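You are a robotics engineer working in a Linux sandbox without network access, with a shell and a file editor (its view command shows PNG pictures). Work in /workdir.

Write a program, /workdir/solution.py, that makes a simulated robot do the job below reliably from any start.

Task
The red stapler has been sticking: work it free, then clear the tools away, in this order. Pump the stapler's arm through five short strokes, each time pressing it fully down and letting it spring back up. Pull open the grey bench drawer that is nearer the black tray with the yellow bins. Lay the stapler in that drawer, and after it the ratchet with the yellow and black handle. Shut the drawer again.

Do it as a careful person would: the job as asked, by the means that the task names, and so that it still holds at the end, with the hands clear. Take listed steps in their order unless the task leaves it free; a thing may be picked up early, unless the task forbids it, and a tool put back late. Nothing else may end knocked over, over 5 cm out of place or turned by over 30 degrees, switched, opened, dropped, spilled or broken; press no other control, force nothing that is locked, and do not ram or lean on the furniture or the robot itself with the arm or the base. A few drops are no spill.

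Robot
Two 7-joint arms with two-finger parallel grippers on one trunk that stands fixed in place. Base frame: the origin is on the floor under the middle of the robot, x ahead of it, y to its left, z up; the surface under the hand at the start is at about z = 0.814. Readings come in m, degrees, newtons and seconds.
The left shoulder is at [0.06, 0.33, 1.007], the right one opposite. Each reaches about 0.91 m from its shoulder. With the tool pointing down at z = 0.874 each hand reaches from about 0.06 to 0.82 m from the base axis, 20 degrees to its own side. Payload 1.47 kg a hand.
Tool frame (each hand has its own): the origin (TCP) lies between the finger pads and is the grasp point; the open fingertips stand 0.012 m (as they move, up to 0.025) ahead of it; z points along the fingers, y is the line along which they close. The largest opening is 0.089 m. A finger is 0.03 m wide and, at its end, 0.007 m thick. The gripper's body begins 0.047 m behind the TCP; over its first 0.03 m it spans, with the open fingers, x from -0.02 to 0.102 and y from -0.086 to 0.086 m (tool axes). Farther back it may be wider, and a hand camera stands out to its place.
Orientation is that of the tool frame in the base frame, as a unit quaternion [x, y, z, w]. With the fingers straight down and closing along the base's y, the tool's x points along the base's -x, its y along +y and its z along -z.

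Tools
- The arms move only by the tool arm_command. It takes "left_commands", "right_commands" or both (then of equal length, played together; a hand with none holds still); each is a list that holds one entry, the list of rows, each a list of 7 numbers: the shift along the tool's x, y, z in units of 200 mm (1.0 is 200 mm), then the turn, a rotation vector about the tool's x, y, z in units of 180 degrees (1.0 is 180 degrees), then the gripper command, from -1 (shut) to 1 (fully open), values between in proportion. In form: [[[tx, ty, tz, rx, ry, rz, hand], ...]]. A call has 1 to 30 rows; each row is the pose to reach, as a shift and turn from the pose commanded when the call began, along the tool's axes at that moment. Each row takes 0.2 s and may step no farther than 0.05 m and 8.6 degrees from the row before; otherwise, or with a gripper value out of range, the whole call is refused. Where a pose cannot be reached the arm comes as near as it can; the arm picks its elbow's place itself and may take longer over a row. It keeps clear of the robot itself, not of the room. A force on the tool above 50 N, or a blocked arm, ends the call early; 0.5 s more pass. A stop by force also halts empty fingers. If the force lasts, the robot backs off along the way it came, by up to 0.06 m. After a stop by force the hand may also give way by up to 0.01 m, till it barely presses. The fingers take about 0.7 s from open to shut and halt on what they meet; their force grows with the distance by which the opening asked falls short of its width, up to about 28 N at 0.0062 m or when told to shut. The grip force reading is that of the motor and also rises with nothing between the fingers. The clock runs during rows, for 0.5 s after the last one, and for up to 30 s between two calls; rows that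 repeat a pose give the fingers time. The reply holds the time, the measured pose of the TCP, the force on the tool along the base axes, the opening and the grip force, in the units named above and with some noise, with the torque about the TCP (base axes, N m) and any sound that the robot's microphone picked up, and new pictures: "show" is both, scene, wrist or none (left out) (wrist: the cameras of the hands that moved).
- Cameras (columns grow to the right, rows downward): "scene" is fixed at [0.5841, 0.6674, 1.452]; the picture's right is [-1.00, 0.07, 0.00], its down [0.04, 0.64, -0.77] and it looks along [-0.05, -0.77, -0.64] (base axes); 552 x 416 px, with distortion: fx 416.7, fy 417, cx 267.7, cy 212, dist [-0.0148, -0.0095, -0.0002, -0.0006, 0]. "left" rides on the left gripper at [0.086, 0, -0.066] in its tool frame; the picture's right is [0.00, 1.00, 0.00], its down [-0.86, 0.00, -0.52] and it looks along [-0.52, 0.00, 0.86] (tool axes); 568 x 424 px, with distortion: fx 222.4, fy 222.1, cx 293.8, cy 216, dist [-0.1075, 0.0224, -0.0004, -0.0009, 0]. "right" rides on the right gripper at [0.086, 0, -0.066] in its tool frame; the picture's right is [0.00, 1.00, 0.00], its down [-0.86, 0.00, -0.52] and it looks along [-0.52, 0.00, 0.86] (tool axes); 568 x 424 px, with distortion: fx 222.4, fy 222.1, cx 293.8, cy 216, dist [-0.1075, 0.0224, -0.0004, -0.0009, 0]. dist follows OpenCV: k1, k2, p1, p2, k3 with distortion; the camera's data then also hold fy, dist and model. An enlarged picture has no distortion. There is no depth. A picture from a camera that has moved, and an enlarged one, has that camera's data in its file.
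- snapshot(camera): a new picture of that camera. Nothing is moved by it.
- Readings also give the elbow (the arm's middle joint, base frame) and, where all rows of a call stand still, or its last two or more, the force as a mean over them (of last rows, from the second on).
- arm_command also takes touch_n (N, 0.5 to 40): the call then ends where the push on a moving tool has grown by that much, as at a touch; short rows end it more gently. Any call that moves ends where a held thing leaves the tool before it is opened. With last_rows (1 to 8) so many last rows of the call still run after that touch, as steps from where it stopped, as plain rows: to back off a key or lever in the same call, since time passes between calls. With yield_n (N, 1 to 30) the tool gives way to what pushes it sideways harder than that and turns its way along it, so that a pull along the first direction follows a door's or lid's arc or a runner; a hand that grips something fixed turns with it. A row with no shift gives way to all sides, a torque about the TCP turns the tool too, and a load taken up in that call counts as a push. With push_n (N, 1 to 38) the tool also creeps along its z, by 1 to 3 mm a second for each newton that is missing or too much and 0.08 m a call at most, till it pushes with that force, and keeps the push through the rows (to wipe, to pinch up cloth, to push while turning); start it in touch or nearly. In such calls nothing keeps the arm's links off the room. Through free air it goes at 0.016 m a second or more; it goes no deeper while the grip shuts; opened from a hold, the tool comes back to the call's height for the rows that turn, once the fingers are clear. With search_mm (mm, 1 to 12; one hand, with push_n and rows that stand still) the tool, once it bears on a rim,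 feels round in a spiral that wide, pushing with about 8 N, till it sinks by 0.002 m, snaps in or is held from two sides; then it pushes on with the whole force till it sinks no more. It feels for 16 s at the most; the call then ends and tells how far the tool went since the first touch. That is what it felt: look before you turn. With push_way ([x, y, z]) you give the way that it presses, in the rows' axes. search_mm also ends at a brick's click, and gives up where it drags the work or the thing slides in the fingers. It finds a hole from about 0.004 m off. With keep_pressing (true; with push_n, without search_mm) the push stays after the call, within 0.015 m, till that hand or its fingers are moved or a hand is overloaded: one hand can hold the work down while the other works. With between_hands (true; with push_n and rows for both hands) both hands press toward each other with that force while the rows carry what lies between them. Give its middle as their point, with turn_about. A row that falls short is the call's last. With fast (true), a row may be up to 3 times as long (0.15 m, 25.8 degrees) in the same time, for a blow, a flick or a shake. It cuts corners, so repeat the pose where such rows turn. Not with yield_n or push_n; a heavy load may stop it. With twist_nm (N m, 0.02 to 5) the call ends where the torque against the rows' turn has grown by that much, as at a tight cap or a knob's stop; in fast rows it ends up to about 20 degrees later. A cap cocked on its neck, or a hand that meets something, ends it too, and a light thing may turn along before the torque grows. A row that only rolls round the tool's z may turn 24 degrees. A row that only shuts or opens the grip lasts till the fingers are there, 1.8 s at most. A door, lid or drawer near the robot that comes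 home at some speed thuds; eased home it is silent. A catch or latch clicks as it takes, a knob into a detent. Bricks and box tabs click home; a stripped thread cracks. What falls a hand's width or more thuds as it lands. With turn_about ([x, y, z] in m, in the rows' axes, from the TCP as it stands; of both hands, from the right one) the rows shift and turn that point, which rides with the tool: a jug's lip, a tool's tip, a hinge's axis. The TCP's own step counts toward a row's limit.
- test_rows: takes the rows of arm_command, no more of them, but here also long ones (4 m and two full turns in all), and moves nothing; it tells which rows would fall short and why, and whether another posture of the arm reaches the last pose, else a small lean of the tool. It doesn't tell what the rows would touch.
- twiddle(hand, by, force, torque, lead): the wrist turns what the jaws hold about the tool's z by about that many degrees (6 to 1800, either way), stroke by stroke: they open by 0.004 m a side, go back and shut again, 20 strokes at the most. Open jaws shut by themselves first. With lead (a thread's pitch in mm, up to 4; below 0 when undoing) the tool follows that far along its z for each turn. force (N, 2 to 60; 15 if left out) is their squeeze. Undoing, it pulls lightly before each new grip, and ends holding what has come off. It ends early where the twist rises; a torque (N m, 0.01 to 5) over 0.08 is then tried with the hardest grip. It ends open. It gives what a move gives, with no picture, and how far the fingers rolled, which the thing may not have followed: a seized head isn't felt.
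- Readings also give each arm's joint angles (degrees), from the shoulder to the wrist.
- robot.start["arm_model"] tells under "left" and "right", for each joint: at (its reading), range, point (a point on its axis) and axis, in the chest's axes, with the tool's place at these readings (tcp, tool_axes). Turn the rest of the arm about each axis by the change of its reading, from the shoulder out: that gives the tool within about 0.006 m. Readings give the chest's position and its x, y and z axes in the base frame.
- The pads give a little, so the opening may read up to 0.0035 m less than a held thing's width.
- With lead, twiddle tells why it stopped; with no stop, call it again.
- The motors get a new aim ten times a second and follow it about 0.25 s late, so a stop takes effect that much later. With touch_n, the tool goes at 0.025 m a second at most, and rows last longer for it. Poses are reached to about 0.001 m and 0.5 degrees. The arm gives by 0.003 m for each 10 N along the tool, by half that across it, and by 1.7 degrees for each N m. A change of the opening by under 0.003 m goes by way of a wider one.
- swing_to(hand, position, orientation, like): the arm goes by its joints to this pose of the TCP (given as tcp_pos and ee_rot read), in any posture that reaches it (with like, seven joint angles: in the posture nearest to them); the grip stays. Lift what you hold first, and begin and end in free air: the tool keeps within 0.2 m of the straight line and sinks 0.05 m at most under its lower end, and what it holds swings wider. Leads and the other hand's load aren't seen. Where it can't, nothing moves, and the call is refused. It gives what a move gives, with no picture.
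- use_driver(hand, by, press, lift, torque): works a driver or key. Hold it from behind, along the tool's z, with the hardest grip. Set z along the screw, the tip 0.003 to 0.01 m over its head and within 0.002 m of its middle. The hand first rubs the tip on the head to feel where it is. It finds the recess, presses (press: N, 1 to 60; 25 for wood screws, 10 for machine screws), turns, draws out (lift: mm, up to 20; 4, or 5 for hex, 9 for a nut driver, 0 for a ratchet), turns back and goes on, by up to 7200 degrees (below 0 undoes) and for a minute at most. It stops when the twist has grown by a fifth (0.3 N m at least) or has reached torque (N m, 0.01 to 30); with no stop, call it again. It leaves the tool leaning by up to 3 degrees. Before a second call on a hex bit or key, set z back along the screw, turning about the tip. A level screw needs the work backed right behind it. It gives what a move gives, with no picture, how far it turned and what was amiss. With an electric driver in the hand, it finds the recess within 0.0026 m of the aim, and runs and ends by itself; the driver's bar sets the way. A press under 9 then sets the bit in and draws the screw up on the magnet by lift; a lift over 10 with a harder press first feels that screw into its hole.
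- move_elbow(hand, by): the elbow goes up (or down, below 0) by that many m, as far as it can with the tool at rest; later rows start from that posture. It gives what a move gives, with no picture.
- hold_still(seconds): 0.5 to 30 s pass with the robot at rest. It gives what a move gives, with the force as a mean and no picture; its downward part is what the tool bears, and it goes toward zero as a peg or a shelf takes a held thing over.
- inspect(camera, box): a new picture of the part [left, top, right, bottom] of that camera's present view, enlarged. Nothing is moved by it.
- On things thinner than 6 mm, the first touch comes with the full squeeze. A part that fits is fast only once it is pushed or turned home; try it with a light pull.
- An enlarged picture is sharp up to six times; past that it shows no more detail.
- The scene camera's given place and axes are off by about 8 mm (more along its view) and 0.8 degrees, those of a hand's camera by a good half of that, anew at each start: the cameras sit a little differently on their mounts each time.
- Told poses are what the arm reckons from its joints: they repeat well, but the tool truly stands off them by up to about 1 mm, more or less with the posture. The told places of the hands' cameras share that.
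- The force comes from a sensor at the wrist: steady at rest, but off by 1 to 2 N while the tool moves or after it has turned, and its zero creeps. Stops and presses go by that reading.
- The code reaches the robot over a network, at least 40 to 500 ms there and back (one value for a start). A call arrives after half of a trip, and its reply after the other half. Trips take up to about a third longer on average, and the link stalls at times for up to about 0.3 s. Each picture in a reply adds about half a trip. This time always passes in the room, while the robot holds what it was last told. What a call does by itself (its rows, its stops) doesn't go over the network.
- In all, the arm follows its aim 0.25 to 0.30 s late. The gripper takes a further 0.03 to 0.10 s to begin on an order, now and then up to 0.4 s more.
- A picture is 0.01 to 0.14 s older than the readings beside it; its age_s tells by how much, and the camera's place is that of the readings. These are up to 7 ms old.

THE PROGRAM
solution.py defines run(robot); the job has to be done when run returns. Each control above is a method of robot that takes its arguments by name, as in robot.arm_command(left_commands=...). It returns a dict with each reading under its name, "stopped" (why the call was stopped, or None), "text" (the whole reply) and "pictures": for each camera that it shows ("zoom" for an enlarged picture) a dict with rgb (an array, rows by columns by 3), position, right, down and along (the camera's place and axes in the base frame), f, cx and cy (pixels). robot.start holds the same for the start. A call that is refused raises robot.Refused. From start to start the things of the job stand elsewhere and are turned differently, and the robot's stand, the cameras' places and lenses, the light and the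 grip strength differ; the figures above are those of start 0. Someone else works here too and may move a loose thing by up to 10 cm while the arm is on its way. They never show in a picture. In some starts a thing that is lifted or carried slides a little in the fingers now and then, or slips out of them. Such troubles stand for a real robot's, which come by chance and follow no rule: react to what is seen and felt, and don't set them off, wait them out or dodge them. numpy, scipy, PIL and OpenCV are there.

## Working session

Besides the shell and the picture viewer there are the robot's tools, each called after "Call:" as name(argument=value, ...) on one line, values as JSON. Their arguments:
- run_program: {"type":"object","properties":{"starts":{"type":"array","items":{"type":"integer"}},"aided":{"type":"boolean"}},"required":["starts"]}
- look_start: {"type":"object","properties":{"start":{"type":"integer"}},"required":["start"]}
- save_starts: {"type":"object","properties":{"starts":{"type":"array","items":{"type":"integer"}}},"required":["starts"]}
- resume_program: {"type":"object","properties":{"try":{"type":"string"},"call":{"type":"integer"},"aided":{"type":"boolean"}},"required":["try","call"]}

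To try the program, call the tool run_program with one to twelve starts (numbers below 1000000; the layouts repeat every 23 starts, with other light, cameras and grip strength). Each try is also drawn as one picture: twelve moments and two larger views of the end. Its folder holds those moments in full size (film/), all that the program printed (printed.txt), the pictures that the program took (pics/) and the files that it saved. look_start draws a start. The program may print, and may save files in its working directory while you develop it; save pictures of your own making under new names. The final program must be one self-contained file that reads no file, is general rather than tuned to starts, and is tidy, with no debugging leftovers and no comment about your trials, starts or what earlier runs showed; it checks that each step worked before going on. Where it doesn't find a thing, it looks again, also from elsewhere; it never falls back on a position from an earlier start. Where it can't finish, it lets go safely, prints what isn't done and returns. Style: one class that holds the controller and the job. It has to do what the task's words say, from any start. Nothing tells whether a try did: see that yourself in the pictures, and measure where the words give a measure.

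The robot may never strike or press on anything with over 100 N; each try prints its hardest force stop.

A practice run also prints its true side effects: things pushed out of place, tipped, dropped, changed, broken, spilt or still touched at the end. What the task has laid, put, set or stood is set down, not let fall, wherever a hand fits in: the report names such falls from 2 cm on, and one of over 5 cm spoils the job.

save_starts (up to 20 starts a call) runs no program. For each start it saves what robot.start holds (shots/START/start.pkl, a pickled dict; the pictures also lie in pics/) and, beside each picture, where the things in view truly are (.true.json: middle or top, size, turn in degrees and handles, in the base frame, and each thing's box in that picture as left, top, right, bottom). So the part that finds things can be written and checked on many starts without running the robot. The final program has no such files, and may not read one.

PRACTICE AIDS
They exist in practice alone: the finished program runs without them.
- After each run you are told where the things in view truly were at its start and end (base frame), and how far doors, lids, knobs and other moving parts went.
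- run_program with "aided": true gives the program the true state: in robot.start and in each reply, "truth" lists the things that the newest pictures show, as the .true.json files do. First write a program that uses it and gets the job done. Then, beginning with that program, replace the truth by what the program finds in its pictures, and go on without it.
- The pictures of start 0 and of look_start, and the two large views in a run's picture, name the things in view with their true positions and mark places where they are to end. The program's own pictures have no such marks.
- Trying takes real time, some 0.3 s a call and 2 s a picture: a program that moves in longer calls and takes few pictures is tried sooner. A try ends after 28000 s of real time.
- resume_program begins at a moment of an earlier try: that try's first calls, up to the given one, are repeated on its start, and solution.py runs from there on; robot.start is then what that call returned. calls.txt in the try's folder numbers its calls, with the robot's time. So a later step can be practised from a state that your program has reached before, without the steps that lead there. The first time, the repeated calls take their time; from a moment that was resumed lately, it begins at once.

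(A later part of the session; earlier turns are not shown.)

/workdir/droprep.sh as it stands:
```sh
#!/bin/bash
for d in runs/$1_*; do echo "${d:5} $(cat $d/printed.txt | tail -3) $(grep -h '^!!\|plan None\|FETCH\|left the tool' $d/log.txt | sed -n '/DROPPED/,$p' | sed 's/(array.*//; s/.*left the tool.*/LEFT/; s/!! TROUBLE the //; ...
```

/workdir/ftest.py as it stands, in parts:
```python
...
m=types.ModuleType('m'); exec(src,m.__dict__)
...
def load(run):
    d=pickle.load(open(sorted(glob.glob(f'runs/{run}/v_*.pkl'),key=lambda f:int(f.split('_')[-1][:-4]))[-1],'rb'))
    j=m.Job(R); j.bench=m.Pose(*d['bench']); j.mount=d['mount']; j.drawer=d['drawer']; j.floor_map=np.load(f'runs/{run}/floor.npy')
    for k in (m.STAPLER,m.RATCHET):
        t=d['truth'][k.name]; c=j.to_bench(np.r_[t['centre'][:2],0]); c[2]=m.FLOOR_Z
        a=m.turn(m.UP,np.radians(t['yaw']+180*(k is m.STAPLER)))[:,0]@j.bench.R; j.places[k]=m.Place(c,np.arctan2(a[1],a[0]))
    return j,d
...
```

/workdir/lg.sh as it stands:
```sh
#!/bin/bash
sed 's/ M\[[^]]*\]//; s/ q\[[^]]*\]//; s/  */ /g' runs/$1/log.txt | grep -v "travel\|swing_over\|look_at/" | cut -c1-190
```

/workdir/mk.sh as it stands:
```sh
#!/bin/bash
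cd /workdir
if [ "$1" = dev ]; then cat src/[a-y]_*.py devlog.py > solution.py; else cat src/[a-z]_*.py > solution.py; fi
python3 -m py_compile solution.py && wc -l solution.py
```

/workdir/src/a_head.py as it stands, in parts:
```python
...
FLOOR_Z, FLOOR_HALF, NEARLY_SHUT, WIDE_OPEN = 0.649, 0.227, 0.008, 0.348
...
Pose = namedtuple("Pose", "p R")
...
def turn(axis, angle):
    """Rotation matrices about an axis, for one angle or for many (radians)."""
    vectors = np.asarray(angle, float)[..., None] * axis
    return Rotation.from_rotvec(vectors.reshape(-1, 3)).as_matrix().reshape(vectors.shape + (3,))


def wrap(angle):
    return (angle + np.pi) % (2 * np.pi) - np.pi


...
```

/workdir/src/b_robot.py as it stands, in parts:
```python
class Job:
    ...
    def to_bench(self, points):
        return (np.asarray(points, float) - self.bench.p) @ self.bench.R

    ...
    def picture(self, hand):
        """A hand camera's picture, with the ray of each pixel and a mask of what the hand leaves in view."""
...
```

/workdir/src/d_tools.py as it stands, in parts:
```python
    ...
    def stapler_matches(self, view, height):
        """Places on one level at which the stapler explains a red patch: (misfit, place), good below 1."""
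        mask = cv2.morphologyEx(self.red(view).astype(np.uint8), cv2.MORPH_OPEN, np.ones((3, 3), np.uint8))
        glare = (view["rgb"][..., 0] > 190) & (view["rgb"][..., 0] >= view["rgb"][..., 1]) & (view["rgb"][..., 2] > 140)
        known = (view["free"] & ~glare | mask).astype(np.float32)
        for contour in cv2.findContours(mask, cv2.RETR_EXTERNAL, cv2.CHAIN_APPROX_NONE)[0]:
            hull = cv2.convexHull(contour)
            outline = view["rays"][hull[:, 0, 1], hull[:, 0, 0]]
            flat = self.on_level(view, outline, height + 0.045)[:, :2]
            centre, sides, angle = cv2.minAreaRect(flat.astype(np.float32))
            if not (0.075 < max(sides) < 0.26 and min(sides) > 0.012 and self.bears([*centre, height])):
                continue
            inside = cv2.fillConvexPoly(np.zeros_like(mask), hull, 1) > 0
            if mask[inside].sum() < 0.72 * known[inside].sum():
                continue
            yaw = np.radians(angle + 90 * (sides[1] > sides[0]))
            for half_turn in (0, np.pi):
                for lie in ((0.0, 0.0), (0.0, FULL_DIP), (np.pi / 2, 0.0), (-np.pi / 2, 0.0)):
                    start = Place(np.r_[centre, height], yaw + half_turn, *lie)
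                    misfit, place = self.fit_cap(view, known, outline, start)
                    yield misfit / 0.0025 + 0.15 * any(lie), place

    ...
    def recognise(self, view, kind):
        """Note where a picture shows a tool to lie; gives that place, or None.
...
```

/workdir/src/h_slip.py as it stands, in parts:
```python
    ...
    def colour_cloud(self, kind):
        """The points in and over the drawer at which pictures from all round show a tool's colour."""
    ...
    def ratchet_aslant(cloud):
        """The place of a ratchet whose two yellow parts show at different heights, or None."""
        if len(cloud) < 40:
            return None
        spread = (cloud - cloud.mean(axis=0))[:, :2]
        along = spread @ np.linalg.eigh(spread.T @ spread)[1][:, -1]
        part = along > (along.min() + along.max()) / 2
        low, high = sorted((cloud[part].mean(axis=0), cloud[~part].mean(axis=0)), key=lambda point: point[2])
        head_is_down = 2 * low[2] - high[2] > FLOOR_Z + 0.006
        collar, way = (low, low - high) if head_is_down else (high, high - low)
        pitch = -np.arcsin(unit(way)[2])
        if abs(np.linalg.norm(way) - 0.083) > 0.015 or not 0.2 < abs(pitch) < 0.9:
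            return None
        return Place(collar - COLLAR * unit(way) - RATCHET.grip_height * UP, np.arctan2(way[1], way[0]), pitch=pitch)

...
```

Call:
resume_program(try="033_start323", call=92, aided=true)

```text
start 323: the program ran to its end; ended at 408 s after 99 calls; force stops 0; side effects: none; picture: runs/042_start323/film.png
truly, at the start (base frame, m): stapler arm middle [0.722, -0.348, 0.867], turned to -0.0 degrees (shut 0.0, open 9.0); right bench drawer middle [0.945, -0.053, 0.679], slid to 0.0 (shut 0.0, open 0.36); stapler middle [0.723, -0.348, 0.842], turned 172.0 degrees; ratchet middle [0.627, -0.21, 0.842], turned 38.0 degrees; parts bin middle [0.449, -0.638, 0.877], turned -134.0 degrees; parts bin middle [0.568, -0.521, 0.877], turned -135.0 degrees
truly, at the end (base frame, m): stapler arm middle [0.942, -0.19, 0.69], turned to -0.0 degrees (shut 0.0, open 9.0); right bench drawer middle [0.945, -0.053, 0.679], slid to -0.0 (shut 0.0, open 0.36); ratchet middle [0.835, -0.078, 0.665], turned -119.0 degrees; parts bin middle [0.449, -0.638, 0.877], turned -134.0 degrees; parts bin middle [0.568, -0.521, 0.877], turned -135.0 degrees
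truly, parts that move: stapler arm turns from 0 (shut) to 9 (open) degrees: -0 at the start, -0 to 0.1 on the way, -0 at the end; right bench drawer slides from 0 (shut) to 360 (open) mm: 0 at the start, 0 to 345.7 on the way, -0 at the end; tare key slides from 0 (shut) to 2 (open) mm: -0 at the start, -0 to -0 on the way, -0 at the end; scale power key slides from 0 (shut) to 2 (open) mm: -0 at the start, -0 to -0 on the way, -0 at the end; remote power key slides from 0 (shut) to 2 (open) mm: -0 at the start, -0 to -0 on the way, -0 at the end; down key slides from 0 (shut) to 2 (open) mm: -0 at the start, -0 to -0 on the way, -0 at the end; lift key slides from 0 (shut) to 2 (open) mm: -0 at the start, -0 to -0 on the way, -0 at the end; come key slides from 0 (shut) to 2 (open) mm: -0 at the start, -0 to -0 on the way, -0 at the end
```

```bash
cd /workdir && ./lg.sh 042_start323 | grep -v "ratchet None" | cut -c1-150 | head -26; ./mk.sh dev; cat droplog2.py >> solution.py
```

```text
!! ASLANT 26.0 err [-9. 1. 5.] -2.0
 see 14 look_at stapler None true (array([-0.0994, 0.0512, 0.649 ]), np.float64(-0.2420811078304314), 0)
 see 15 look_at stapler None true (array([-0.0994, 0.0512, 0.649 ]), np.float64(-0.2420811078304314), 0)
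 see 16 look_at stapler None true (array([-0.0994, 0.0512, 0.649 ]), np.float64(-0.2420811078304314), 0)
 plan x-0.024 [-0.17 0. -0.98] [-0.1 0.211] 195.0 h 0.817 1.3s
40 t279.3 r take_hold/set_fingers n2 [-0.1886 0.0176 0.9265] F[-0.1, -0.7, 0.1] w0.05 
 in hand [-35. 17. 232.] tilt 122 z [0.635, 0.771] arm -0.0 gf 0.1
 in hand [-33. 5. 96.] tilt 122 z [0.635, 0.771] arm -0.0 gf 0.2
42 t285.7 r take_hold/take_hold n14 [-0.1021 0.0355 0.7346] F[0.0, 0.0, -0.1] w0.05 
 in hand [-22. 6. 28.] tilt 122 z [0.635, 0.771] arm -0.0 gf 0.1
43 t287.1 r shut_on/set_fingers n2 [-0.1011 0.0351 0.7336] F[0.3, -1.8, 0.0] w0.0256 
44 t291.3 r lay_in/carry n17 [-0.1976 0.185 0.8598] F[0.2, -0.3, -2.2] w0.0216 
 in hand [ 1. 8. 49.] tilt 89 z [0.711, 0.912] arm -0.0 gf 26.4
45 t296.0 r lay_out/shift n30 [-0.1969 0.1851 0.793 ] F[0.3, 0.3, -1.7] w0.0216 STOP stopped in row 19 (right hand): touch
46 t303.3 r lay_in/lay_out n28 [-0.0798 0.2166 0.7073] F[1.1, 0.5, -0.4] w0.0212 
47 t306.2 r set_down/shift n10 [-0.0798 0.2165 0.6784] F[0.4, -0.2, -0.7] w0.0208 
 in hand [-20. 7. 10.] tilt 98 z [0.644, 0.685] arm -0.0 gf 26.2
48 t307.2 r set_down/shift n1 [-0.0797 0.2164 0.6785] F[-0.2, -0.9, -1.2] w0.0208 
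 in hand [-20. 7. 10.] tilt 98 z [0.644, 0.685] arm -0.0 gf 25.6
49 t308.6 r set_down/set_fingers n2 [-0.0795 0.2165 0.6795] F[-0.1, 0.2, 0.1] w0.0332 
 in hand [-20. 5. 11.] tilt 91 z [0.646, 0.683] arm -0.0 gf 0.0
50 t310.2 r lay_in/shift n3 [-0.0792 0.2165 0.7096] F[0.2, 0.2, 0.3] w0.0332 
51 t312.6 r lay_in/carry n8 [-0.1965 0.1848 0.8586] F[0.0, 0.0, 0.3] w0.0332 
 in hand [ 68. 5. 208.] tilt 91 z [0.646, 0.683] arm -0.0 gf 0.1
!! TROUBLE the ratchet was not felt to bear on the drawer's floor
 see 17 look_at ratchet [-0.097 0.2132 0.649 ] -165 roll 0.0 dip 0.00 trust 0.60 err [-1.5 6.4 3. ] -1.6
1397 solution.py
```

Call:
run_program(starts=[313,314,315,316,318,320,321,322], aided=true)

```text
start 313: the program ran to its end; ended at 312 s after 154 calls; force stops 0; side effects: ratchet was dropped, not set down; stapler was dropped, not set down; stapler was let fall 21 cm into its place; ratchet was let fall 25 cm into its place; picture: runs/043_start313/film.png
truly, at the start (base frame, m): stapler arm middle [0.782, -0.193, 0.867], turned to -0.0 degrees (shut 0.0, open 9.0); right bench drawer middle [0.945, 0.018, 0.679], slid to 0.0 (shut 0.0, open 0.36); stapler middle [0.783, -0.194, 0.842], turned 145.0 degrees; ratchet middle [0.709, -0.387, 0.842], turned 146.0 degrees; parts bin middle [0.568, -0.45, 0.877], turned -135.0 degrees
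truly, at the end (base frame, m): stapler arm middle [0.693, 0.136, 0.667], turned to -0.0 degrees (shut 0.0, open 9.0); right bench drawer middle [0.703, 0.261, 0.679], slid to 0.3435 (shut 0.0, open 0.36); stapler middle [0.705, 0.113, 0.668], turned -156.0 degrees; bench drawer2 top [0.767, 0.196, 0.649], turned -135.0 degrees; ratchet middle [0.627, 0.157, 0.678], turned -108.0 degrees; tare key middle [0.829, 0.019, 0.869], slid to -0.0 (shut 0.0, open 0.002); scale power key middle [0.857, 0.048, 0.869], slid to -0.0 (shut 0.0, open 0.002); parts scale middle [0.983, 0.028, 0.863], turned -135.0 degrees; pliers middle [0.616, 0.175, 0.657], turned -129.0 degrees; hex key middle [0.553, 0.24, 0.651], turned -135.0 degrees; cross screwdriver middle [0.751, 0.339, 0.664], turned -138.0 degrees
truly, parts that move: stapler arm turns from 0 (shut) to 9 (open) degrees: -0 at the start, -0 to 6.8 on the way, -0 at the end; right bench drawer slides from 0 (shut) to 360 (open) mm: 0 at the start, 0 to 343.6 on the way, 343.5 at the end; tare key slides from 0 (shut) to 2 (open) mm: -0 at the start, -0 to -0 on the way, -0 at the end; scale power key slides from 0 (shut) to 2 (open) mm: -0 at the start, -0 to -0 on the way, -0 at the end; remote power key slides from 0 (shut) to 2 (open) mm: -0 at the start, -0 to -0 on the way, -0 at the end; down key slides from 0 (shut) to 2 (open) mm: -0 at the start, -0 to -0 on the way, -0 at the end; lift key slides from 0 (shut) to 2 (open) mm: -0 at the start, -0 to -0 on the way, -0 at the end; come key slides from 0 (shut) to 2 (open) mm: -0 at the start, -0 to -0 on the way, -0 at the end

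start 314: the program ran to its end; ended at 569 s after 309 calls; force stops 0; side effects: stapler was dropped, not set down; ratchet was dropped, not set down; stapler was let fall 21 cm into its place; ratchet was let fall 18 cm into its place; picture: runs/043_start314/film.png
truly, at the start (base frame, m): stapler arm middle [0.556, -0.288, 0.867], turned to -0.0 degrees (shut 0.0, open 9.0); right bench drawer middle [0.875, -0.053, 0.679], slid to 0.0 (shut 0.0, open 0.36); stapler middle [0.555, -0.289, 0.842], turned 52.0 degrees; ratchet middle [0.698, -0.388, 0.842], turned 70.0 degrees; parts bin middle [0.497, -0.521, 0.877], turned -135.0 degrees
truly, at the end (base frame, m): stapler arm middle [0.633, 0.049, 0.69], turned to -0.0 degrees (shut 0.0, open 9.0); right bench drawer middle [0.63, 0.192, 0.679], slid to 0.3462 (shut 0.0, open 0.36); stapler middle [0.632, 0.048, 0.665], turned 75.0 degrees; bench drawer2 top [0.695, 0.127, 0.649], turned -135.0 degrees; ratchet middle [0.594, 0.005, 0.71], turned 87.0 degrees; tare key middle [0.758, -0.051, 0.869], slid to -0.0 (shut 0.0, open 0.002); scale power key middle [0.787, -0.023, 0.869], slid to -0.0 (shut 0.0, open 0.002); pliers middle [0.545, 0.105, 0.657], turned -131.0 degrees; hex key middle [0.48, 0.172, 0.651], turned -135.0 degrees; cross screwdriver middle [0.678, 0.271, 0.664], turned -138.0 degrees; spanner middle [0.636, 0.327, 0.653], turned -132.0 degrees; parts scale middle [0.912, -0.042, 0.863], turned -135.0 degrees
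truly, parts that move: stapler arm turns from 0 (shut) to 9 (open) degrees: -0 at the start, -0 to -0 on the way, -0 at the end; right bench drawer slides from 0 (shut) to 360 (open) mm: 0 at the start, 0 to 346.2 on the way, 346.2 at the end; tare key slides from 0 (shut) to 2 (open) mm: -0 at the start, -0 to -0 on the way, -0 at the end; remote power key slides from 0 (shut) to 2 (open) mm: -0 at the start, -0 to -0 on the way, -0 at the end; scale power key slides from 0 (shut) to 2 (open) mm: -0 at the start, -0 to -0 on the way, -0 at the end; down key slides from 0 (shut) to 2 (open) mm: -0 at the start, -0 to -0 on the way, -0 at the end; lift key slides from 0 (shut) to 2 (open) mm: -0 at the start, -0 to -0 on the way, -0 at the end; come key slides from 0 (shut) to 2 (open) mm: -0 at the start, -0 to -0 on the way, -0 at the end

start 315: the program ran to its end; ended at 647 s after 321 calls; force stops 0; side effects: ratchet was dropped, not set down; stapler was dropped, not set down; stapler was let fall 21 cm into its place; ratchet was let fall 19 cm into its place; picture: runs/043_start315/film.png
truly, at the start (base frame, m): stapler arm middle [0.579, -0.184, 0.867], turned to -0.0 degrees (shut 0.0, open 9.0); right bench drawer middle [0.91, -0.018, 0.679], slid to 0.0 (shut 0.0, open 0.36); stapler middle [0.58, -0.184, 0.842], turned -153.0 degrees; ratchet middle [0.69, -0.374, 0.842], turned 70.0 degrees
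truly, at the end (base frame, m): stapler arm middle [0.657, 0.052, 0.69], turned to -0.0 degrees (shut 0.0, open 9.0); right bench drawer middle [0.658, 0.234, 0.679], slid to 0.3562 (shut 0.0, open 0.36); stapler middle [0.656, 0.053, 0.665], turned -67.0 degrees; bench drawer2 top [0.723, 0.17, 0.649], turned -135.0 degrees; ratchet middle [0.557, 0.084, 0.669], turned -64.0 degrees; tare key middle [0.794, -0.016, 0.869], slid to -0.0 (shut 0.0, open 0.002); scale power key middle [0.822, 0.013, 0.869], slid to -0.0 (shut 0.0, open 0.002); pliers middle [0.567, 0.167, 0.657], turned -160.0 degrees; hex key middle [0.509, 0.214, 0.651], turned -135.0 degrees; cross screwdriver middle [0.707, 0.313, 0.664], turned -138.0 degrees; spanner middle [0.669, 0.371, 0.653], turned -133.0 degrees; parts scale middle [0.948, -0.007, 0.863], turned -135.0 degrees
truly, parts that move: stapler arm turns from 0 (shut) to 9 (open) degrees: -0 at the start, -0 to 1.2 on the way, -0 at the end; right bench drawer slides from 0 (shut) to 360 (open) mm: 0 at the start, 0 to 356.2 on the way, 356.2 at the end; tare key slides from 0 (shut) to 2 (open) mm: -0 at the start, -0 to -0 on the way, -0 at the end; scale power key slides from 0 (shut) to 2 (open) mm: -0 at the start, -0 to -0 on the way, -0 at the end; remote power key slides from 0 (shut) to 2 (open) mm: -0 at the start, -0 to -0 on the way, -0 at the end; down key slides from 0 (shut) to 2 (open) mm: -0 at the start, -0 to -0 on the way, -0 at the end; lift key slides from 0 (shut) to 2 (open) mm: -0 at the start, -0 to -0 on the way, -0 at the end; come key slides from 0 (shut) to 2 (open) mm: -0 at the start, -0 to -0 on the way, -0 at the end

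start 316: the program ran to its end; ended at 230 s after 109 calls; force stops 0; side effects: ratchet was dropped, not set down; ratchet was let fall 22 cm into its place; picture: runs/043_start316/film.png
truly, at the start (base frame, m): stapler arm middle [0.557, -0.132, 0.867], turned to -0.0 degrees (shut 0.0, open 9.0); right bench drawer middle [0.875, 0.018, 0.679], slid to 0.0 (shut 0.0, open 0.36); stapler middle [0.557, -0.134, 0.842], turned 62.0 degrees; ratchet middle [0.681, -0.3, 0.842], turned 57.0 degrees; parts bin middle [0.497, -0.45, 0.877], turned -135.0 degrees
truly, at the end (base frame, m): stapler arm middle [0.617, 0.133, 0.667], turned to -0.0 degrees (shut 0.0, open 9.0); right bench drawer middle [0.631, 0.262, 0.679], slid to 0.3449 (shut 0.0, open 0.36); stapler middle [0.639, 0.121, 0.668], turned -122.0 degrees; bench drawer2 top [0.696, 0.197, 0.649], turned -135.0 degrees; ratchet middle [0.706, 0.141, 0.665], turned -107.0 degrees; tare key middle [0.758, 0.02, 0.869], slid to -0.0 (shut 0.0, open 0.002); scale power key middle [0.787, 0.048, 0.869], slid to -0.0 (shut 0.0, open 0.002); pliers middle [0.546, 0.175, 0.657], turned -131.0 degrees; hex key middle [0.481, 0.241, 0.651], turned -135.0 degrees; cross screwdriver middle [0.679, 0.34, 0.664], turned -138.0 degrees; parts scale middle [0.912, 0.028, 0.863], turned -135.0 degrees; spanner middle [0.637, 0.397, 0.653], turned -132.0 degrees
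truly, parts that move: stapler arm turns from 0 (shut) to 9 (open) degrees: -0 at the start, -0 to 6.4 on the way, -0 at the end; right bench drawer slides from 0 (shut) to 360 (open) mm: 0 at the start, 0 to 345.1 on the way, 344.9 at the end; tare key slides from 0 (shut) to 2 (open) mm: -0 at the start, -0 to -0 on the way, -0 at the end; remote power key slides from 0 (shut) to 2 (open) mm: -0 at the start, -0 to -0 on the way, -0 at the end; down key slides from 0 (shut) to 2 (open) mm: -0 at the start, -0 to -0 on the way, -0 at the end; scale power key slides from 0 (shut) to 2 (open) mm: -0 at the start, -0 to -0 on the way, -0 at the end; lift key slides from 0 (shut) to 2 (open) mm: -0 at the start, -0 to -0 on the way, -0 at the end; come key slides from 0 (shut) to 2 (open) mm: -0 at the start, -0 to -0 on the way, -0 at the end

start 318: the program ran to its end; ended at 391 s after 201 calls; force stops 0; side effects: ratchet was dropped, not set down; stapler was dropped, not set down; stapler was let fall 22 cm into its place; ratchet was let fall 23 cm into its place; picture: runs/043_start318/film.png
truly, at the start (base frame, m): stapler arm middle [0.633, -0.143, 0.867], turned to -0.0 degrees (shut 0.0, open 9.0); right bench drawer middle [0.839, -0.018, 0.679], slid to 0.0 (shut 0.0, open 0.36); stapler middle [0.633, -0.142, 0.842], turned -102.0 degrees; ratchet middle [0.562, -0.299, 0.842], turned -68.0 degrees; parts bin middle [0.462, -0.486, 0.877], turned -135.0 degrees
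truly, at the end (base frame, m): stapler arm middle [0.581, 0.068, 0.69], turned to -0.0 degrees (shut 0.0, open 9.0); right bench drawer middle [0.593, 0.228, 0.679], slid to 0.3478 (shut 0.0, open 0.36); stapler middle [0.581, 0.069, 0.665], turned -105.0 degrees; bench drawer2 top [0.658, 0.164, 0.649], turned -135.0 degrees; ratchet middle [0.58, 0.009, 0.713], turned -135.0 degrees; tare key middle [0.723, -0.016, 0.869], slid to -0.0 (shut 0.0, open 0.002); scale power key middle [0.751, 0.013, 0.869], slid to -0.0 (shut 0.0, open 0.002); pliers middle [0.51, 0.137, 0.657], turned -138.0 degrees; hex key middle [0.456, 0.2, 0.651], turned -135.0 degrees; parts scale middle [0.877, -0.007, 0.863], turned -135.0 degrees; cross screwdriver middle [0.642, 0.307, 0.664], turned -138.0 degrees; spanner middle [0.599, 0.364, 0.653], turned -132.0 degrees
truly, parts that move: stapler arm turns from 0 (shut) to 9 (open) degrees: -0 at the start, -0 to -0 on the way, -0 at the end; right bench drawer slides from 0 (shut) to 360 (open) mm: 0 at the start, 0 to 347.9 on the way, 347.8 at the end; tare key slides from 0 (shut) to 2 (open) mm: -0 at the start, -0 to -0 on the way, -0 at the end; scale power key slides from 0 (shut) to 2 (open) mm: -0 at the start, -0 to -0 on the way, -0 at the end; remote power key slides from 0 (shut) to 2 (open) mm: -0 at the start, -0 to -0 on the way, -0 at the end; down key slides from 0 (shut) to 2 (open) mm: -0 at the start, -0 to -0 on the way, -0 at the end; come key slides from 0 (shut) to 2 (open) mm: -0 at the start, -0 to -0 on the way, -0 at the end; lift key slides from 0 (shut) to 2 (open) mm: -0 at the start, -0 to -0 on the way, -0 at the end

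start 320: the program ran to its end; ended at 534 s after 299 calls; force stops 0; side effects: stapler was dropped, not set down; ratchet was dropped, not set down; stapler was let fall 22 cm into its place; ratchet was let fall 28 cm into its place; picture: runs/043_start320/film.png
truly, at the start (base frame, m): stapler arm middle [0.805, -0.231, 0.867], turned to -0.0 degrees (shut 0.0, open 9.0); right bench drawer middle [0.945, 0.018, 0.679], slid to 0.0 (shut 0.0, open 0.36); stapler middle [0.806, -0.232, 0.842], turned 128.0 degrees; ratchet middle [0.557, -0.187, 0.842], turned -134.0 degrees; parts bin middle [0.449, -0.568, 0.877], turned -134.0 degrees; parts bin middle [0.568, -0.45, 0.877], turned -135.0 degrees
truly, at the end (base frame, m): stapler arm middle [0.694, 0.126, 0.69], turned to -0.0 degrees (shut 0.0, open 9.0); right bench drawer middle [0.702, 0.261, 0.679], slid to 0.3447 (shut 0.0, open 0.36); stapler middle [0.695, 0.126, 0.665], turned -150.0 degrees; bench drawer2 top [0.766, 0.197, 0.649], turned -135.0 degrees; ratchet middle [0.588, 0.229, 0.665], turned -118.0 degrees; pliers middle [0.618, 0.174, 0.657], turned -133.0 degrees; hex key middle [0.552, 0.241, 0.651], turned -135.0 degrees; tare key middle [0.829, 0.02, 0.869], slid to -0.0 (shut 0.0, open 0.002); scale power key middle [0.857, 0.048, 0.869], slid to -0.0 (shut 0.0, open 0.002); cross screwdriver middle [0.75, 0.34, 0.664], turned -138.0 degrees; spanner middle [0.709, 0.399, 0.653], turned -132.0 degrees
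truly, parts that move: stapler arm turns from 0 (shut) to 9 (open) degrees: -0 at the start, -0 to -0 on the way, -0 at the end; right bench drawer slides from 0 (shut) to 360 (open) mm: 0 at the start, 0 to 345.1 on the way, 344.7 at the end; remote power key slides from 0 (shut) to 2 (open) mm: -0 at the start, -0 to -0 on the way, -0 at the end; tare key slides from 0 (shut) to 2 (open) mm: -0 at the start, -0 to -0 on the way, -0 at the end; down key slides from 0 (shut) to 2 (open) mm: -0 at the start, -0 to -0 on the way, -0 at the end; lift key slides from 0 (shut) to 2 (open) mm: -0 at the start, -0 to -0 on the way, -0 at the end; come key slides from 0 (shut) to 2 (open) mm: -0 at the start, -0 to -0 on the way, -0 at the end; scale power key slides from 0 (shut) to 2 (open) mm: -0 at the start, -0 to -0 on the way, -0 at the end

start 321: the program ran to its end; ended at 896 s after 434 calls; force stops 0; side effects: stapler was dropped, not set down; ratchet was dropped, not set down; stapler was let fall 16 cm into its place; ratchet was let fall 27 cm into its place; picture: runs/043_start321/film.png
truly, at the start (base frame, m): stapler arm middle [0.593, -0.507, 0.867], turned to -0.0 degrees (shut 0.0, open 9.0); right bench drawer middle [0.698, -0.23, 0.679], slid to 0.0 (shut 0.0, open 0.36); stapler middle [0.593, -0.508, 0.842], turned 101.0 degrees; ratchet middle [0.695, -0.733, 0.842], turned 8.0 degrees; parts bin middle [0.321, -0.698, 0.877], turned -135.0 degrees; parts bin middle [0.202, -0.815, 0.877], turned -134.0 degrees; scale power key middle [0.61, -0.2, 0.869], slid to -0.0 (shut 0.0, open 0.002); tare key middle [0.582, -0.228, 0.869], slid to -0.0 (shut 0.0, open 0.002)
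truly, at the end (base frame, m): stapler arm middle [0.371, -0.182, 0.673], turned to -0.0 degrees (shut 0.0, open 9.0); right bench drawer middle [0.467, 0.001, 0.679], slid to 0.327 (shut 0.0, open 0.36); stapler middle [0.394, -0.171, 0.674], turned -68.0 degrees; bench drawer2 top [0.531, -0.063, 0.649], turned -135.0 degrees; ratchet middle [0.574, 0.009, 0.665], turned 15.0 degrees; scale power key middle [0.61, -0.2, 0.869], slid to -0.0 (shut 0.0, open 0.002); tare key middle [0.582, -0.228, 0.869], slid to -0.0 (shut 0.0, open 0.002); parts scale middle [0.735, -0.219, 0.863], turned -135.0 degrees; cross screwdriver middle [0.515, 0.08, 0.664], turned -138.0 degrees; pliers middle [0.381, -0.085, 0.657], turned -133.0 degrees; spanner middle [0.473, 0.137, 0.653], turned -132.0 degrees; bolt middle [0.859, 0.0, 0.839], turned 21.0 degrees; hex key middle [0.317, -0.019, 0.651], turned -135.0 degrees; bolt stock bin middle [0.905, -0.036, 0.889], turned 45.0 degrees; bolt middle [0.913, 0.016, 0.839], turned 139.0 degrees; bolt middle [0.928, -0.117, 0.839], turned 133.0 degrees
truly, parts that move: stapler arm turns from 0 (shut) to 9 (open) degrees: -0 at the start, -0 to -0 on the way, -0 at the end; right bench drawer slides from 0 (shut) to 360 (open) mm: 0 at the start, 0 to 327.3 on the way, 327 at the end; scale power key slides from 0 (shut) to 2 (open) mm: -0 at the start, -0 to -0 on the way, -0 at the end; tare key slides from 0 (shut) to 2 (open) mm: -0 at the start, -0 to -0 on the way, -0 at the end; remote power key slides from 0 (shut) to 2 (open) mm: -0 at the start, -0 to -0 on the way, -0 at the end; down key slides from 0 (shut) to 2 (open) mm: -0 at the start, -0 to -0 on the way, -0 at the end; lift key slides from 0 (shut) to 2 (open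) mm: -0 at the start, -0 to -0 on the way, -0 at the end; come key slides from 0 (shut) to 2 (open) mm: -0 at the start, -0 to -0 on the way, -0 at the end

start 322: the program ran to its end; ended at 502 s after 242 calls; force stops 0; side effects: ratchet was dropped, not set down; stapler was dropped, not set down; stapler was let fall 21 cm into its place; picture: runs/043_start322/film.png
truly, at the start (base frame, m): stapler arm middle [0.636, -0.138, 0.867], turned to -0.0 degrees (shut 0.0, open 9.0); right bench drawer middle [0.875, -0.053, 0.679], slid to 0.0 (shut 0.0, open 0.36); stapler middle [0.636, -0.139, 0.842], turned 75.0 degrees; ratchet middle [0.738, -0.373, 0.842], turned 112.0 degrees
truly, at the end (base frame, m): stapler arm middle [0.616, 0.053, 0.667], turned to -0.0 degrees (shut 0.0, open 9.0); right bench drawer middle [0.631, 0.191, 0.679], slid to 0.3453 (shut 0.0, open 0.36); stapler middle [0.641, 0.053, 0.668], turned -93.0 degrees; bench drawer2 top [0.695, 0.126, 0.649], turned -135.0 degrees; ratchet middle [0.706, -0.004, 0.662], turned -131.0 degrees; tare key middle [0.758, -0.051, 0.869], slid to -0.0 (shut 0.0, open 0.002); scale power key middle [0.787, -0.023, 0.869], slid to -0.0 (shut 0.0, open 0.002); pliers middle [0.542, 0.108, 0.657], turned -129.0 degrees; hex key middle [0.481, 0.171, 0.651], turned -135.0 degrees; cross screwdriver middle [0.679, 0.27, 0.664], turned -138.0 degrees; spanner middle [0.637, 0.326, 0.653], turned -132.0 degrees; parts scale middle [0.912, -0.042, 0.863], turned -135.0 degrees
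truly, parts that move: stapler arm turns from 0 (shut) to 9 (open) degrees: -0 at the start, -0 to -0 on the way, -0 at the end; right bench drawer slides from 0 (shut) to 360 (open) mm: 0 at the start, 0 to 345.3 on the way, 345.3 at the end; tare key slides from 0 (shut) to 2 (open) mm: -0 at the start, -0 to -0 on the way, -0 at the end; scale power key slides from 0 (shut) to 2 (open) mm: -0 at the start, -0 to -0 on the way, -0 at the end; remote power key slides from 0 (shut) to 2 (open) mm: -0 at the start, -0 to -0 on the way, -0 at the end; down key slides from 0 (shut) to 2 (open) mm: -0 at the start, -0 to -0 on the way, -0 at the end; come key slides from 0 (shut) to 2 (open) mm: -0 at the start, -0 to -0 on the way, -0 at the end; lift key slides from 0 (shut) to 2 (open) mm: -0 at the start, -0 to -0 on the way, -0 at the end
```

```bash
cd /workdir && ./droprep.sh 043 | cut -c1-700
```

```text
043_start313  
 S [-0.129 0.033 0.648] -61.0 tilt 91 top 0.687; laid tilt 91
 R [-0.155 -0.106 0.814] -130.0 tilt 126 top 0.863; laid tilt 126
 R [-0.127 0.125 0.648] -153.0 tilt 8 top 0.709;ASLANT -16.0 err [89. 39. 20.] 176.0; plan None 16.9s; STAYS tilt 8
043_start314  
 S [-0.092 0.039 0.649] -152.0 tilt 0 top 0.681; laid tilt 0
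 R [-0.157 0.039 0.644] 42.0 tilt 35 top 0.775;nudge 27;nudge 25;nudge 25;nudge 26;nudge 28;nudge 22; FAIL tilt 35
043_start315  
 S [-0.156 0.013 0.649] 34.0 tilt 0 top 0.681; laid tilt 0;miss
 R [-0.216 -0.083 0.801] 99.0 tilt 168 top 0.857; laid tilt 177
 R [-0.169 0.018 0.678] -173.0 tilt 158 top 0.774;ASLANT 13.0 err [ 98. 13. -20.] -179.0;R was not felt to bear on the drawer's floor;ASLANT 41.0 err [ 0. -2. 0.] -0.0;R was not felt to bear on the drawer's floor; laid tilt 127
 R [-0.178 0.076 0.641] -109.0 tilt 143 top 0.696; plan FETCH ;R is no longer where it was; plan FETCH ; plan None 0.3s; STAYS tilt 126
043_start316  
 S [-0.199 -0.053 0.817] -156.0 tilt 12 top 0.869; plan FETCH ;S is no longer where it was; plan FETCH ; laid tilt 91
 R [-0.033 0.006 0.649] -152.0 tilt 0 top 0.681; plan FETCH None; plan None 0.3s; STAYS tilt 0
043_start318  
 S [-0.131 0.036 0.649] 26.0 tilt 0 top 0.681; laid tilt 0
 R [-0.126 0.209 0.637] -169.0 tilt 127 top 0.686; laid tilt 91
 R [-0.198 -0.067 0.799] -99.0 tilt 165 top 0.865; laid tilt 177
 R [-0.165 0.002 0.64 ] 180.0 tilt 91 top 0.786;ASLANT -30.0 err [ 3. -5. -3.] 3.0; plan None 0.4s; STAYS tilt 91
043_start320  
 S [-0.117 0.056 0.649] -35.0 tilt 0 top 0.681; laid tilt 0
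 R [-0.129 0.191 0.637] -169.0 tilt 127 top 0.686; laid tilt 127
 R [-0.166 0.077 0.654] -150.0 tilt 44 top 0.795;ASLANT -27.0 err [ 4. -7. -1.] 4.0; laid tilt 0
 R [-0.071 0.206 0.649] -162.0 tilt 0 top 0.682; laid tilt 0
 R [-0.107 0.152 0.661] -165.0 tilt 0 top 0.695; laid tilt 0
043_start321  
 S [-0.176 0.058 0.656] 94.0 tilt 165 top 0.727;nudge 11;nudge 8;nudge 10;nudge 9;nudge 8; FAIL tilt 165;LEFT
 R [-0.211 -0.155 0.826] 50.0 tilt 0 top 0.858; laid tilt 0
 R [-0.069 0.026 0.649] -131.0 tilt 0 top 0.681; laid tilt 0
 R [-0.099 -0.013 0.648] -18.0 tilt 13 top 0.725;ASLANT 17.0 err [ 0. 0. -8.] -0.0;LEFT;ASLANT 19.0 err [ 1. -1. -3.] 0.0; laid tilt 0
 R [0.077 0.072 0.649] -30.0 tilt 0 top 0.681; laid tilt 0
043_start322  
 S [-0.091 0.041 0.648] 42.0 tilt 91 top 0.687;nudge 12;nudge 11;nudge 5;nudge 4;nudge 11;nudge 11; FAIL tilt 91
 R [-0.085 -0.045 0.637] -176.0 tilt 126 top 0.686; plan FETCH None; plan None 0.1s; STAYS tilt 126
```

```bash
cd /workdir && head -5 runs/033_start312/calls.txt | cut -c1-250; ls runs/033_start312 | head; for d in runs/0[0-3]*; do [ -f $d/log.txt ] && grep -q "left the tool" $d/log.txt && ! grep -q DROPPED $d/log.txt && { echo -n "$d: "; grep "left the tool" $d/log.txt | sed 's/ F\[.*w/ w/; s/ q\[.*//' | cut -c1-90 | paste -sd'|'; }; done; for d in runs/0[0-3]*; do [ -f $d/log.txt ] && ! grep -q DROPPED $d/log.txt && grep -q "lay_in" $d/log.txt && echo $d; done | wc -l
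```

```text
1 3.4 s swing_to
2 7.2 s swing_to
3 7.7 s snapshot
4 12.8 s swing_to
5 13.2 s snapshot
calls.txt
film
film.png
pics
printed.txt
solution.py
runs/010_start35: 79 t172.8 r lay_in/carry n30 [-0.2898 -0.1149  0.9009] w the measured one
runs/013_start0: 58 t120.4 r lay_in/carry n16 [-0.1631  0.0273  0.8968] w the measured one
runs/013_start45: 96 t203.7 r lay_in/carry n30 [-0.2867 -0.4399  0.901 ] w the measured one
runs/015_start0: 46 t219.1 r lay_in/carry n30 [-0.2622 -0.1931  0.8967] w the measured one
60
```

```bash
cd /workdir && cat ftest.py vw.py | head -70; grep "see\|nudge" runs/043_start322/log.txt | sed -n 8,30p | cut -c1-60 | paste -sd' ' | cut -c1-900; grep -n "see\|nudge" runs/043_start314/log.txt | grep -B1 -m1 nudge | cut -c1-80
```

```text
import glob,pickle,json,types,sys,numpy as np
np.set_printoptions(precision=3,suppress=True,linewidth=200)
src=''.join(open(f).read() for f in sorted(glob.glob('src/[a-y]_*.py')))
src=src.replace("        for way, grip in itertools.product(ways[clear]","        print('   ways',clear.sum(),'grips',len(grips),'gap0',gaps[0,0].round(3))\n        for way, grip in itertools.product(ways[clear]")
m=types.ModuleType('m'); exec(src,m.__dict__)
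class R: start=pickle.load(open('shots/0/start.pkl','rb'))
def load(run):
    d=pickle.load(open(sorted(glob.glob(f'runs/{run}/v_*.pkl'),key=lambda f:int(f.split('_')[-1][:-4]))[-1],'rb'))
    j=m.Job(R); j.bench=m.Pose(*d['bench']); j.mount=d['mount']; j.drawer=d['drawer']; j.floor_map=np.load(f'runs/{run}/floor.npy')
    for k in (m.STAPLER,m.RATCHET):
        t=d['truth'][k.name]; c=j.to_bench(np.r_[t['centre'][:2],0]); c[2]=m.FLOOR_Z
        a=m.turn(m.UP,np.radians(t['yaw']+180*(k is m.STAPLER)))[:,0]@j.bench.R; j.places[k]=m.Place(c,np.arctan2(a[1],a[0]))
    return j,d
if __name__=='__main__':
  for run in sys.argv[1:]:
    j,d=load(run); k=m.RATCHET
    print(run,j.places[k].p,'centre grips',[round(c,1) for c,*_ in j.grips(k)][:3],'any',[(round(c,1),g.p[0].round(2)) for c,g,_ in j.grips(k,True)][:3])
    r=j.plan_fetch(k); print('   ',r and (r[0].p,r[1]))
import sys,pickle,numpy as np,cv2
# vw.py cols scale run:no,no ...
ims=[]
for a in sys.argv[3:]:
    r,ns=a.split(':')
    for n in ns.split(','):
        im=pickle.load(open(f'/workdir/runs/{r}/v_{int(n):02d}.pkl','rb'))['pic']['rgb'].copy(); cv2.putText(im,f'{r} {n}',(5,18),0,0.6,(0,255,0),2); ims.append(cv2.resize(im,None,fx=float(sys.argv[2]),fy=float(sys.argv[2]),interpolation=cv2.INTER_AREA))
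c=int(sys.argv[1]); ims+=[ims[0]*0]*(-len(ims)%c)
cv2.imwrite('/workdir/pics/a.png',np.vstack([np.hstack(ims[i:i+c]) for i in range(0,len(ims),c)])[...,::-1])
   see 3 look_at ratchet [-0.3245 -0.332   0.826 ] 67 roll 0    see 8 look_at stapler [-0.2302 -0.0917  0.826 ] -150 roll    see 9 line_up stapler [-0.2304 -0.0898  0.826 ] -150 roll    see 10 holds_well stapler [-0.2322 -0.0877  0.826 ] -149     see 11 look_at stapler None true (array([-0.0911,  0.0412    see 12 look_at stapler None true (array([-0.0911,  0.0412    see 13 look_at stapler None true (array([-0.0911,  0.0412    see 14 look_at stapler None true (array([-0.0911,  0.0412    see 15 look_at stapler None true (array([-0.0911,  0.0412    see 16 look_at stapler None true (array([-0.0911,  0.0412    see 17 look_at stapler None true (array([-0.0911,  0.0412    see 18 look_at stapler None true (array([-0.0911,  0.0412    see 19 look_at stapler None true (array([-0.0911,  0.0412    see 20 look_at stapler None true (array([-0.0911,  0.0412 !! nudge 12 !! TROUBLE the stapler is nowhere 
130:   see 32 look_at ratchet None true (array([-0.1568,  0.0387,  0.644 ]), np.
135:!! nudge 27
```

```bash
cd /workdir && python3 vw.py 3 0.8 043_start322:12,17,23 043_start321:12,17,23 043_start314:33,34,35
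```

```text
(no output)
```

View /workdir/pics/a.png

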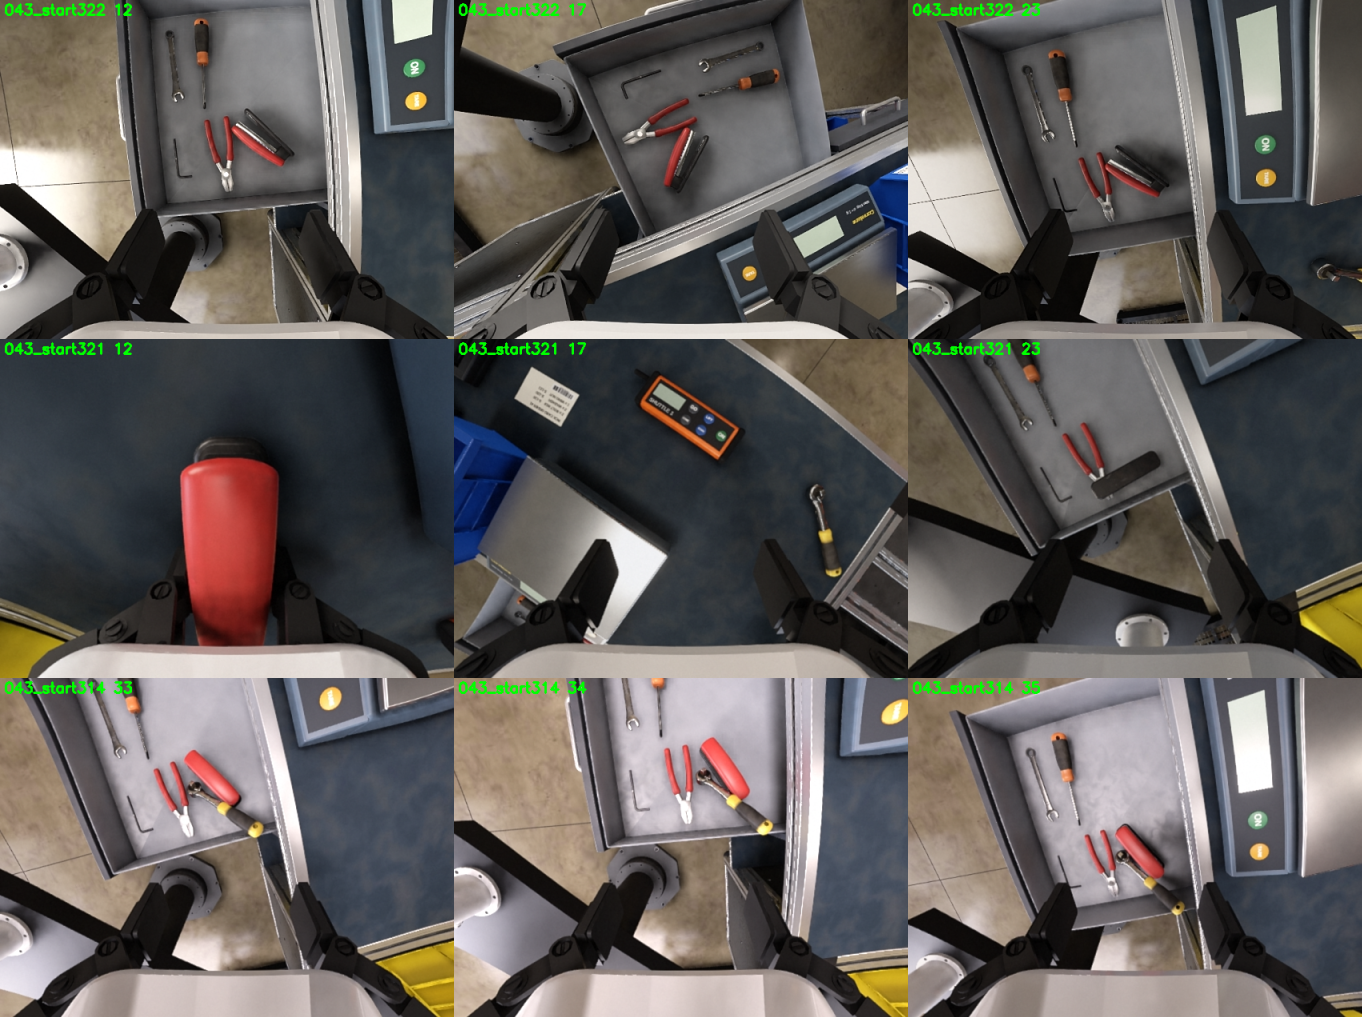

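```bash
cd /workdir && python3 - <<'P'
def sub(f,a,b):
    s=open(f).read(); assert s.count(a)==1,(f,a,s.count(a)); open(f,'w').write(s.replace(a,b))
sub('src/d_tools.py','''        for contour in cv2.findContours(mask, cv2.RETR_EXTERNAL, cv2.CHAIN_APPROX_NONE)[0]:
''','''        patches = [mask]
        if height == FLOOR_Z:  # there the cap may touch the slim red handles of the pliers
            broad = cv2.erode(mask, cv2.getStructuringElement(cv2.MORPH_ELLIPSE, (9, 9)))
            patches.append(mask & cv2.dilate(broad, cv2.getStructuringElement(cv2.MORPH_ELLIPSE, (13, 13))))
        for contour in (contour for patch in patches
                        for contour in cv2.findContours(patch, cv2.RETR_EXTERNAL, cv2.CHAIN_APPROX_NONE)[0]):
''')
P
cat > btest.py <<'P'
from ftest import *
import cv2,time
from scipy.spatial.transform import Rotation
class J(m.Job):
    def use(s,run,n):
        d=s.d=pickle.load(open(f'runs/{run}/v_{n:02d}.pkl','rb'))
        s.bench=m.Pose(*d['bench']); s.mount=d['mount']; s.drawer=d['drawer']
        s.state['right_tcp_pos']=d['pose'][0]; s.state['right_ee_rot']=Rotation.from_matrix(d['pose'][1]).as_quat(); s.state['right_grip_width']=d['width']
        return s.picture('right')
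    def call(s,c,**a): return {'pictures':{'right':s.d['pic']}}
    def tp(s,k):
        t=s.d['truth'][k.name]; a=m.turn(m.UP,np.radians(t['yaw']+180*(k is m.STAPLER)))[:,0]@s.bench.R
        return s.to_bench(t['centre']),np.arctan2(a[1],a[0])
if __name__=='__main__':
  j=J(R); j.lifts[m.STAPLER]=1
  for n in (11,12,14,16,17,21,22,23,24):
    j.places={}; p=j.recognise(j.use('043_start322',n),m.STAPLER); t=j.tp(m.STAPLER)
    print(n,p and ((1000*(p.p-t[0])[:2]).round(),np.degrees(m.wrap(p.yaw-t[1])).round(),p.roll))
  for run in sorted(glob.glob('runs/043_*')+glob.glob('runs/036_*')+glob.glob('runs/040_*')):
    run=run[5:]; N=len(glob.glob(f'runs/{run}/v_*.pkl')); ns=[n for n in range(N) if 'colour_cloud' in pickle.load(open(f'runs/{run}/v_{n:02d}.pkl','rb'))['tag']]
    last=None
    for i in range(0,len(ns),4):
        it=iter(ns[i:i+4]); j.use(run,ns[i]); t=j.tp(m.RATCHET)
        if t[0][2]>0.8 or last is not None and np.linalg.norm(last-t[0])<0.002: continue
        last=t[0]; j.look_at=lambda *a:j.use(run,next(it)); c=j.colour_cloud(m.RATCHET); p=j.ratchet_aslant(c)
        print(run,ns[i],len(c),j.d['truth']['ratchet']['foot_top_z'],p and (np.degrees(p.pitch).round(),(1000*(p.p+0.016*m.UP-t[0])).round(),np.degrees(m.wrap(p.yaw-t[1])).round()))
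P
sed -i 's/if len(cloud) < 40:/if len(cloud) < 20:/' src/h_slip.py; python3 btest.py | sed 's/np.float64//g; s/array//'
```

```text
11 (([-4., 20.]), (2.0), -1.5707963267948966)
12 (([-29.,  29.]), (-179.0), -1.5707963267948966)
14 None
16 None
17 None
21 None
22 (([-28.,  31.]), (15.0), 1.5707963267948966)
23 None
24 None
040_start323 10 202 [0.635, 0.771] ((27.0), ([-8.,  2.,  4.]), (-2.0))
040_start323 26 192 [0.635, 0.765] ((26.0), ([-4.,  2.,  6.]), (-2.0))
040_start323 42 182 [0.637, 0.768] ((27.0), ([-5.,  2.,  4.]), (-1.0))
040_start323 58 264 [0.636, 0.735] ((18.0), ([-2.,  6.,  3.]), (-2.0))
040_start323 74 216 [0.635, 0.757] ((25.0), ([-5.,  3.,  3.]), (-3.0))
040_start323 90 252 [0.636, 0.747] ((20.0), ([-4.,  5.,  4.]), (-3.0))
043_start313 28 193 [0.637, 0.686] None
043_start313 37 161 [0.648, 0.709] ((-16.0), ([89., 39., 20.]), (176.0))
043_start314 33 72 [0.644, 0.775] None
043_start315 27 197 [0.639, 0.683] None
043_start315 38 178 [0.678, 0.774] ((13.0), ([ 98.,  13., -20.]), (-179.0))
043_start315 57 234 [0.647, 0.792] ((41.0), ([ 0., -2.,  0.]), (-0.0))
043_start315 63 203 [0.635, 0.689] None
043_start315 72 181 [0.637, 0.686] None
043_start315 80 179 [0.641, 0.696] None
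043_start315 94 141 [0.638, 0.701] None
043_start316 25 192 [0.649, 0.681] None
043_start318 21 227 [0.637, 0.686] None
043_start318 30 169 [0.646, 0.683] None
043_start318 43 245 [0.639, 0.683] None
043_start318 59 127 [0.64, 0.786] ((-30.0), ([ 3., -5., -3.]), (3.0))
043_start320 22 271 [0.637, 0.686] None
043_start320 31 271 [0.637, 0.686] None
043_start320 51 84 [0.654, 0.795] ((-27.0), ([ 4., -7., -1.]), (4.0))
043_start320 58 259 [0.649, 0.681] None
043_start320 66 262 [0.649, 0.682] None
043_start320 75 273 [0.649, 0.682] None
043_start320 83 277 [0.661, 0.695] None
043_start321 95 205 [0.649, 0.681] None
043_start321 103 206 [0.649, 0.681] None
043_start321 111 164 [0.649, 0.681] None
043_start321 120 235 [0.648, 0.725] ((17.0), ([ 0.,  0., -8.]), (-0.0))
043_start321 134 265 [0.648, 0.747] ((19.0), ([ 1., -1., -3.]), (0.0))
043_start321 140 104 [0.649, 0.681] None
043_start321 148 115 [0.649, 0.681] None
043_start322 101 222 [0.637, 0.686] None
```

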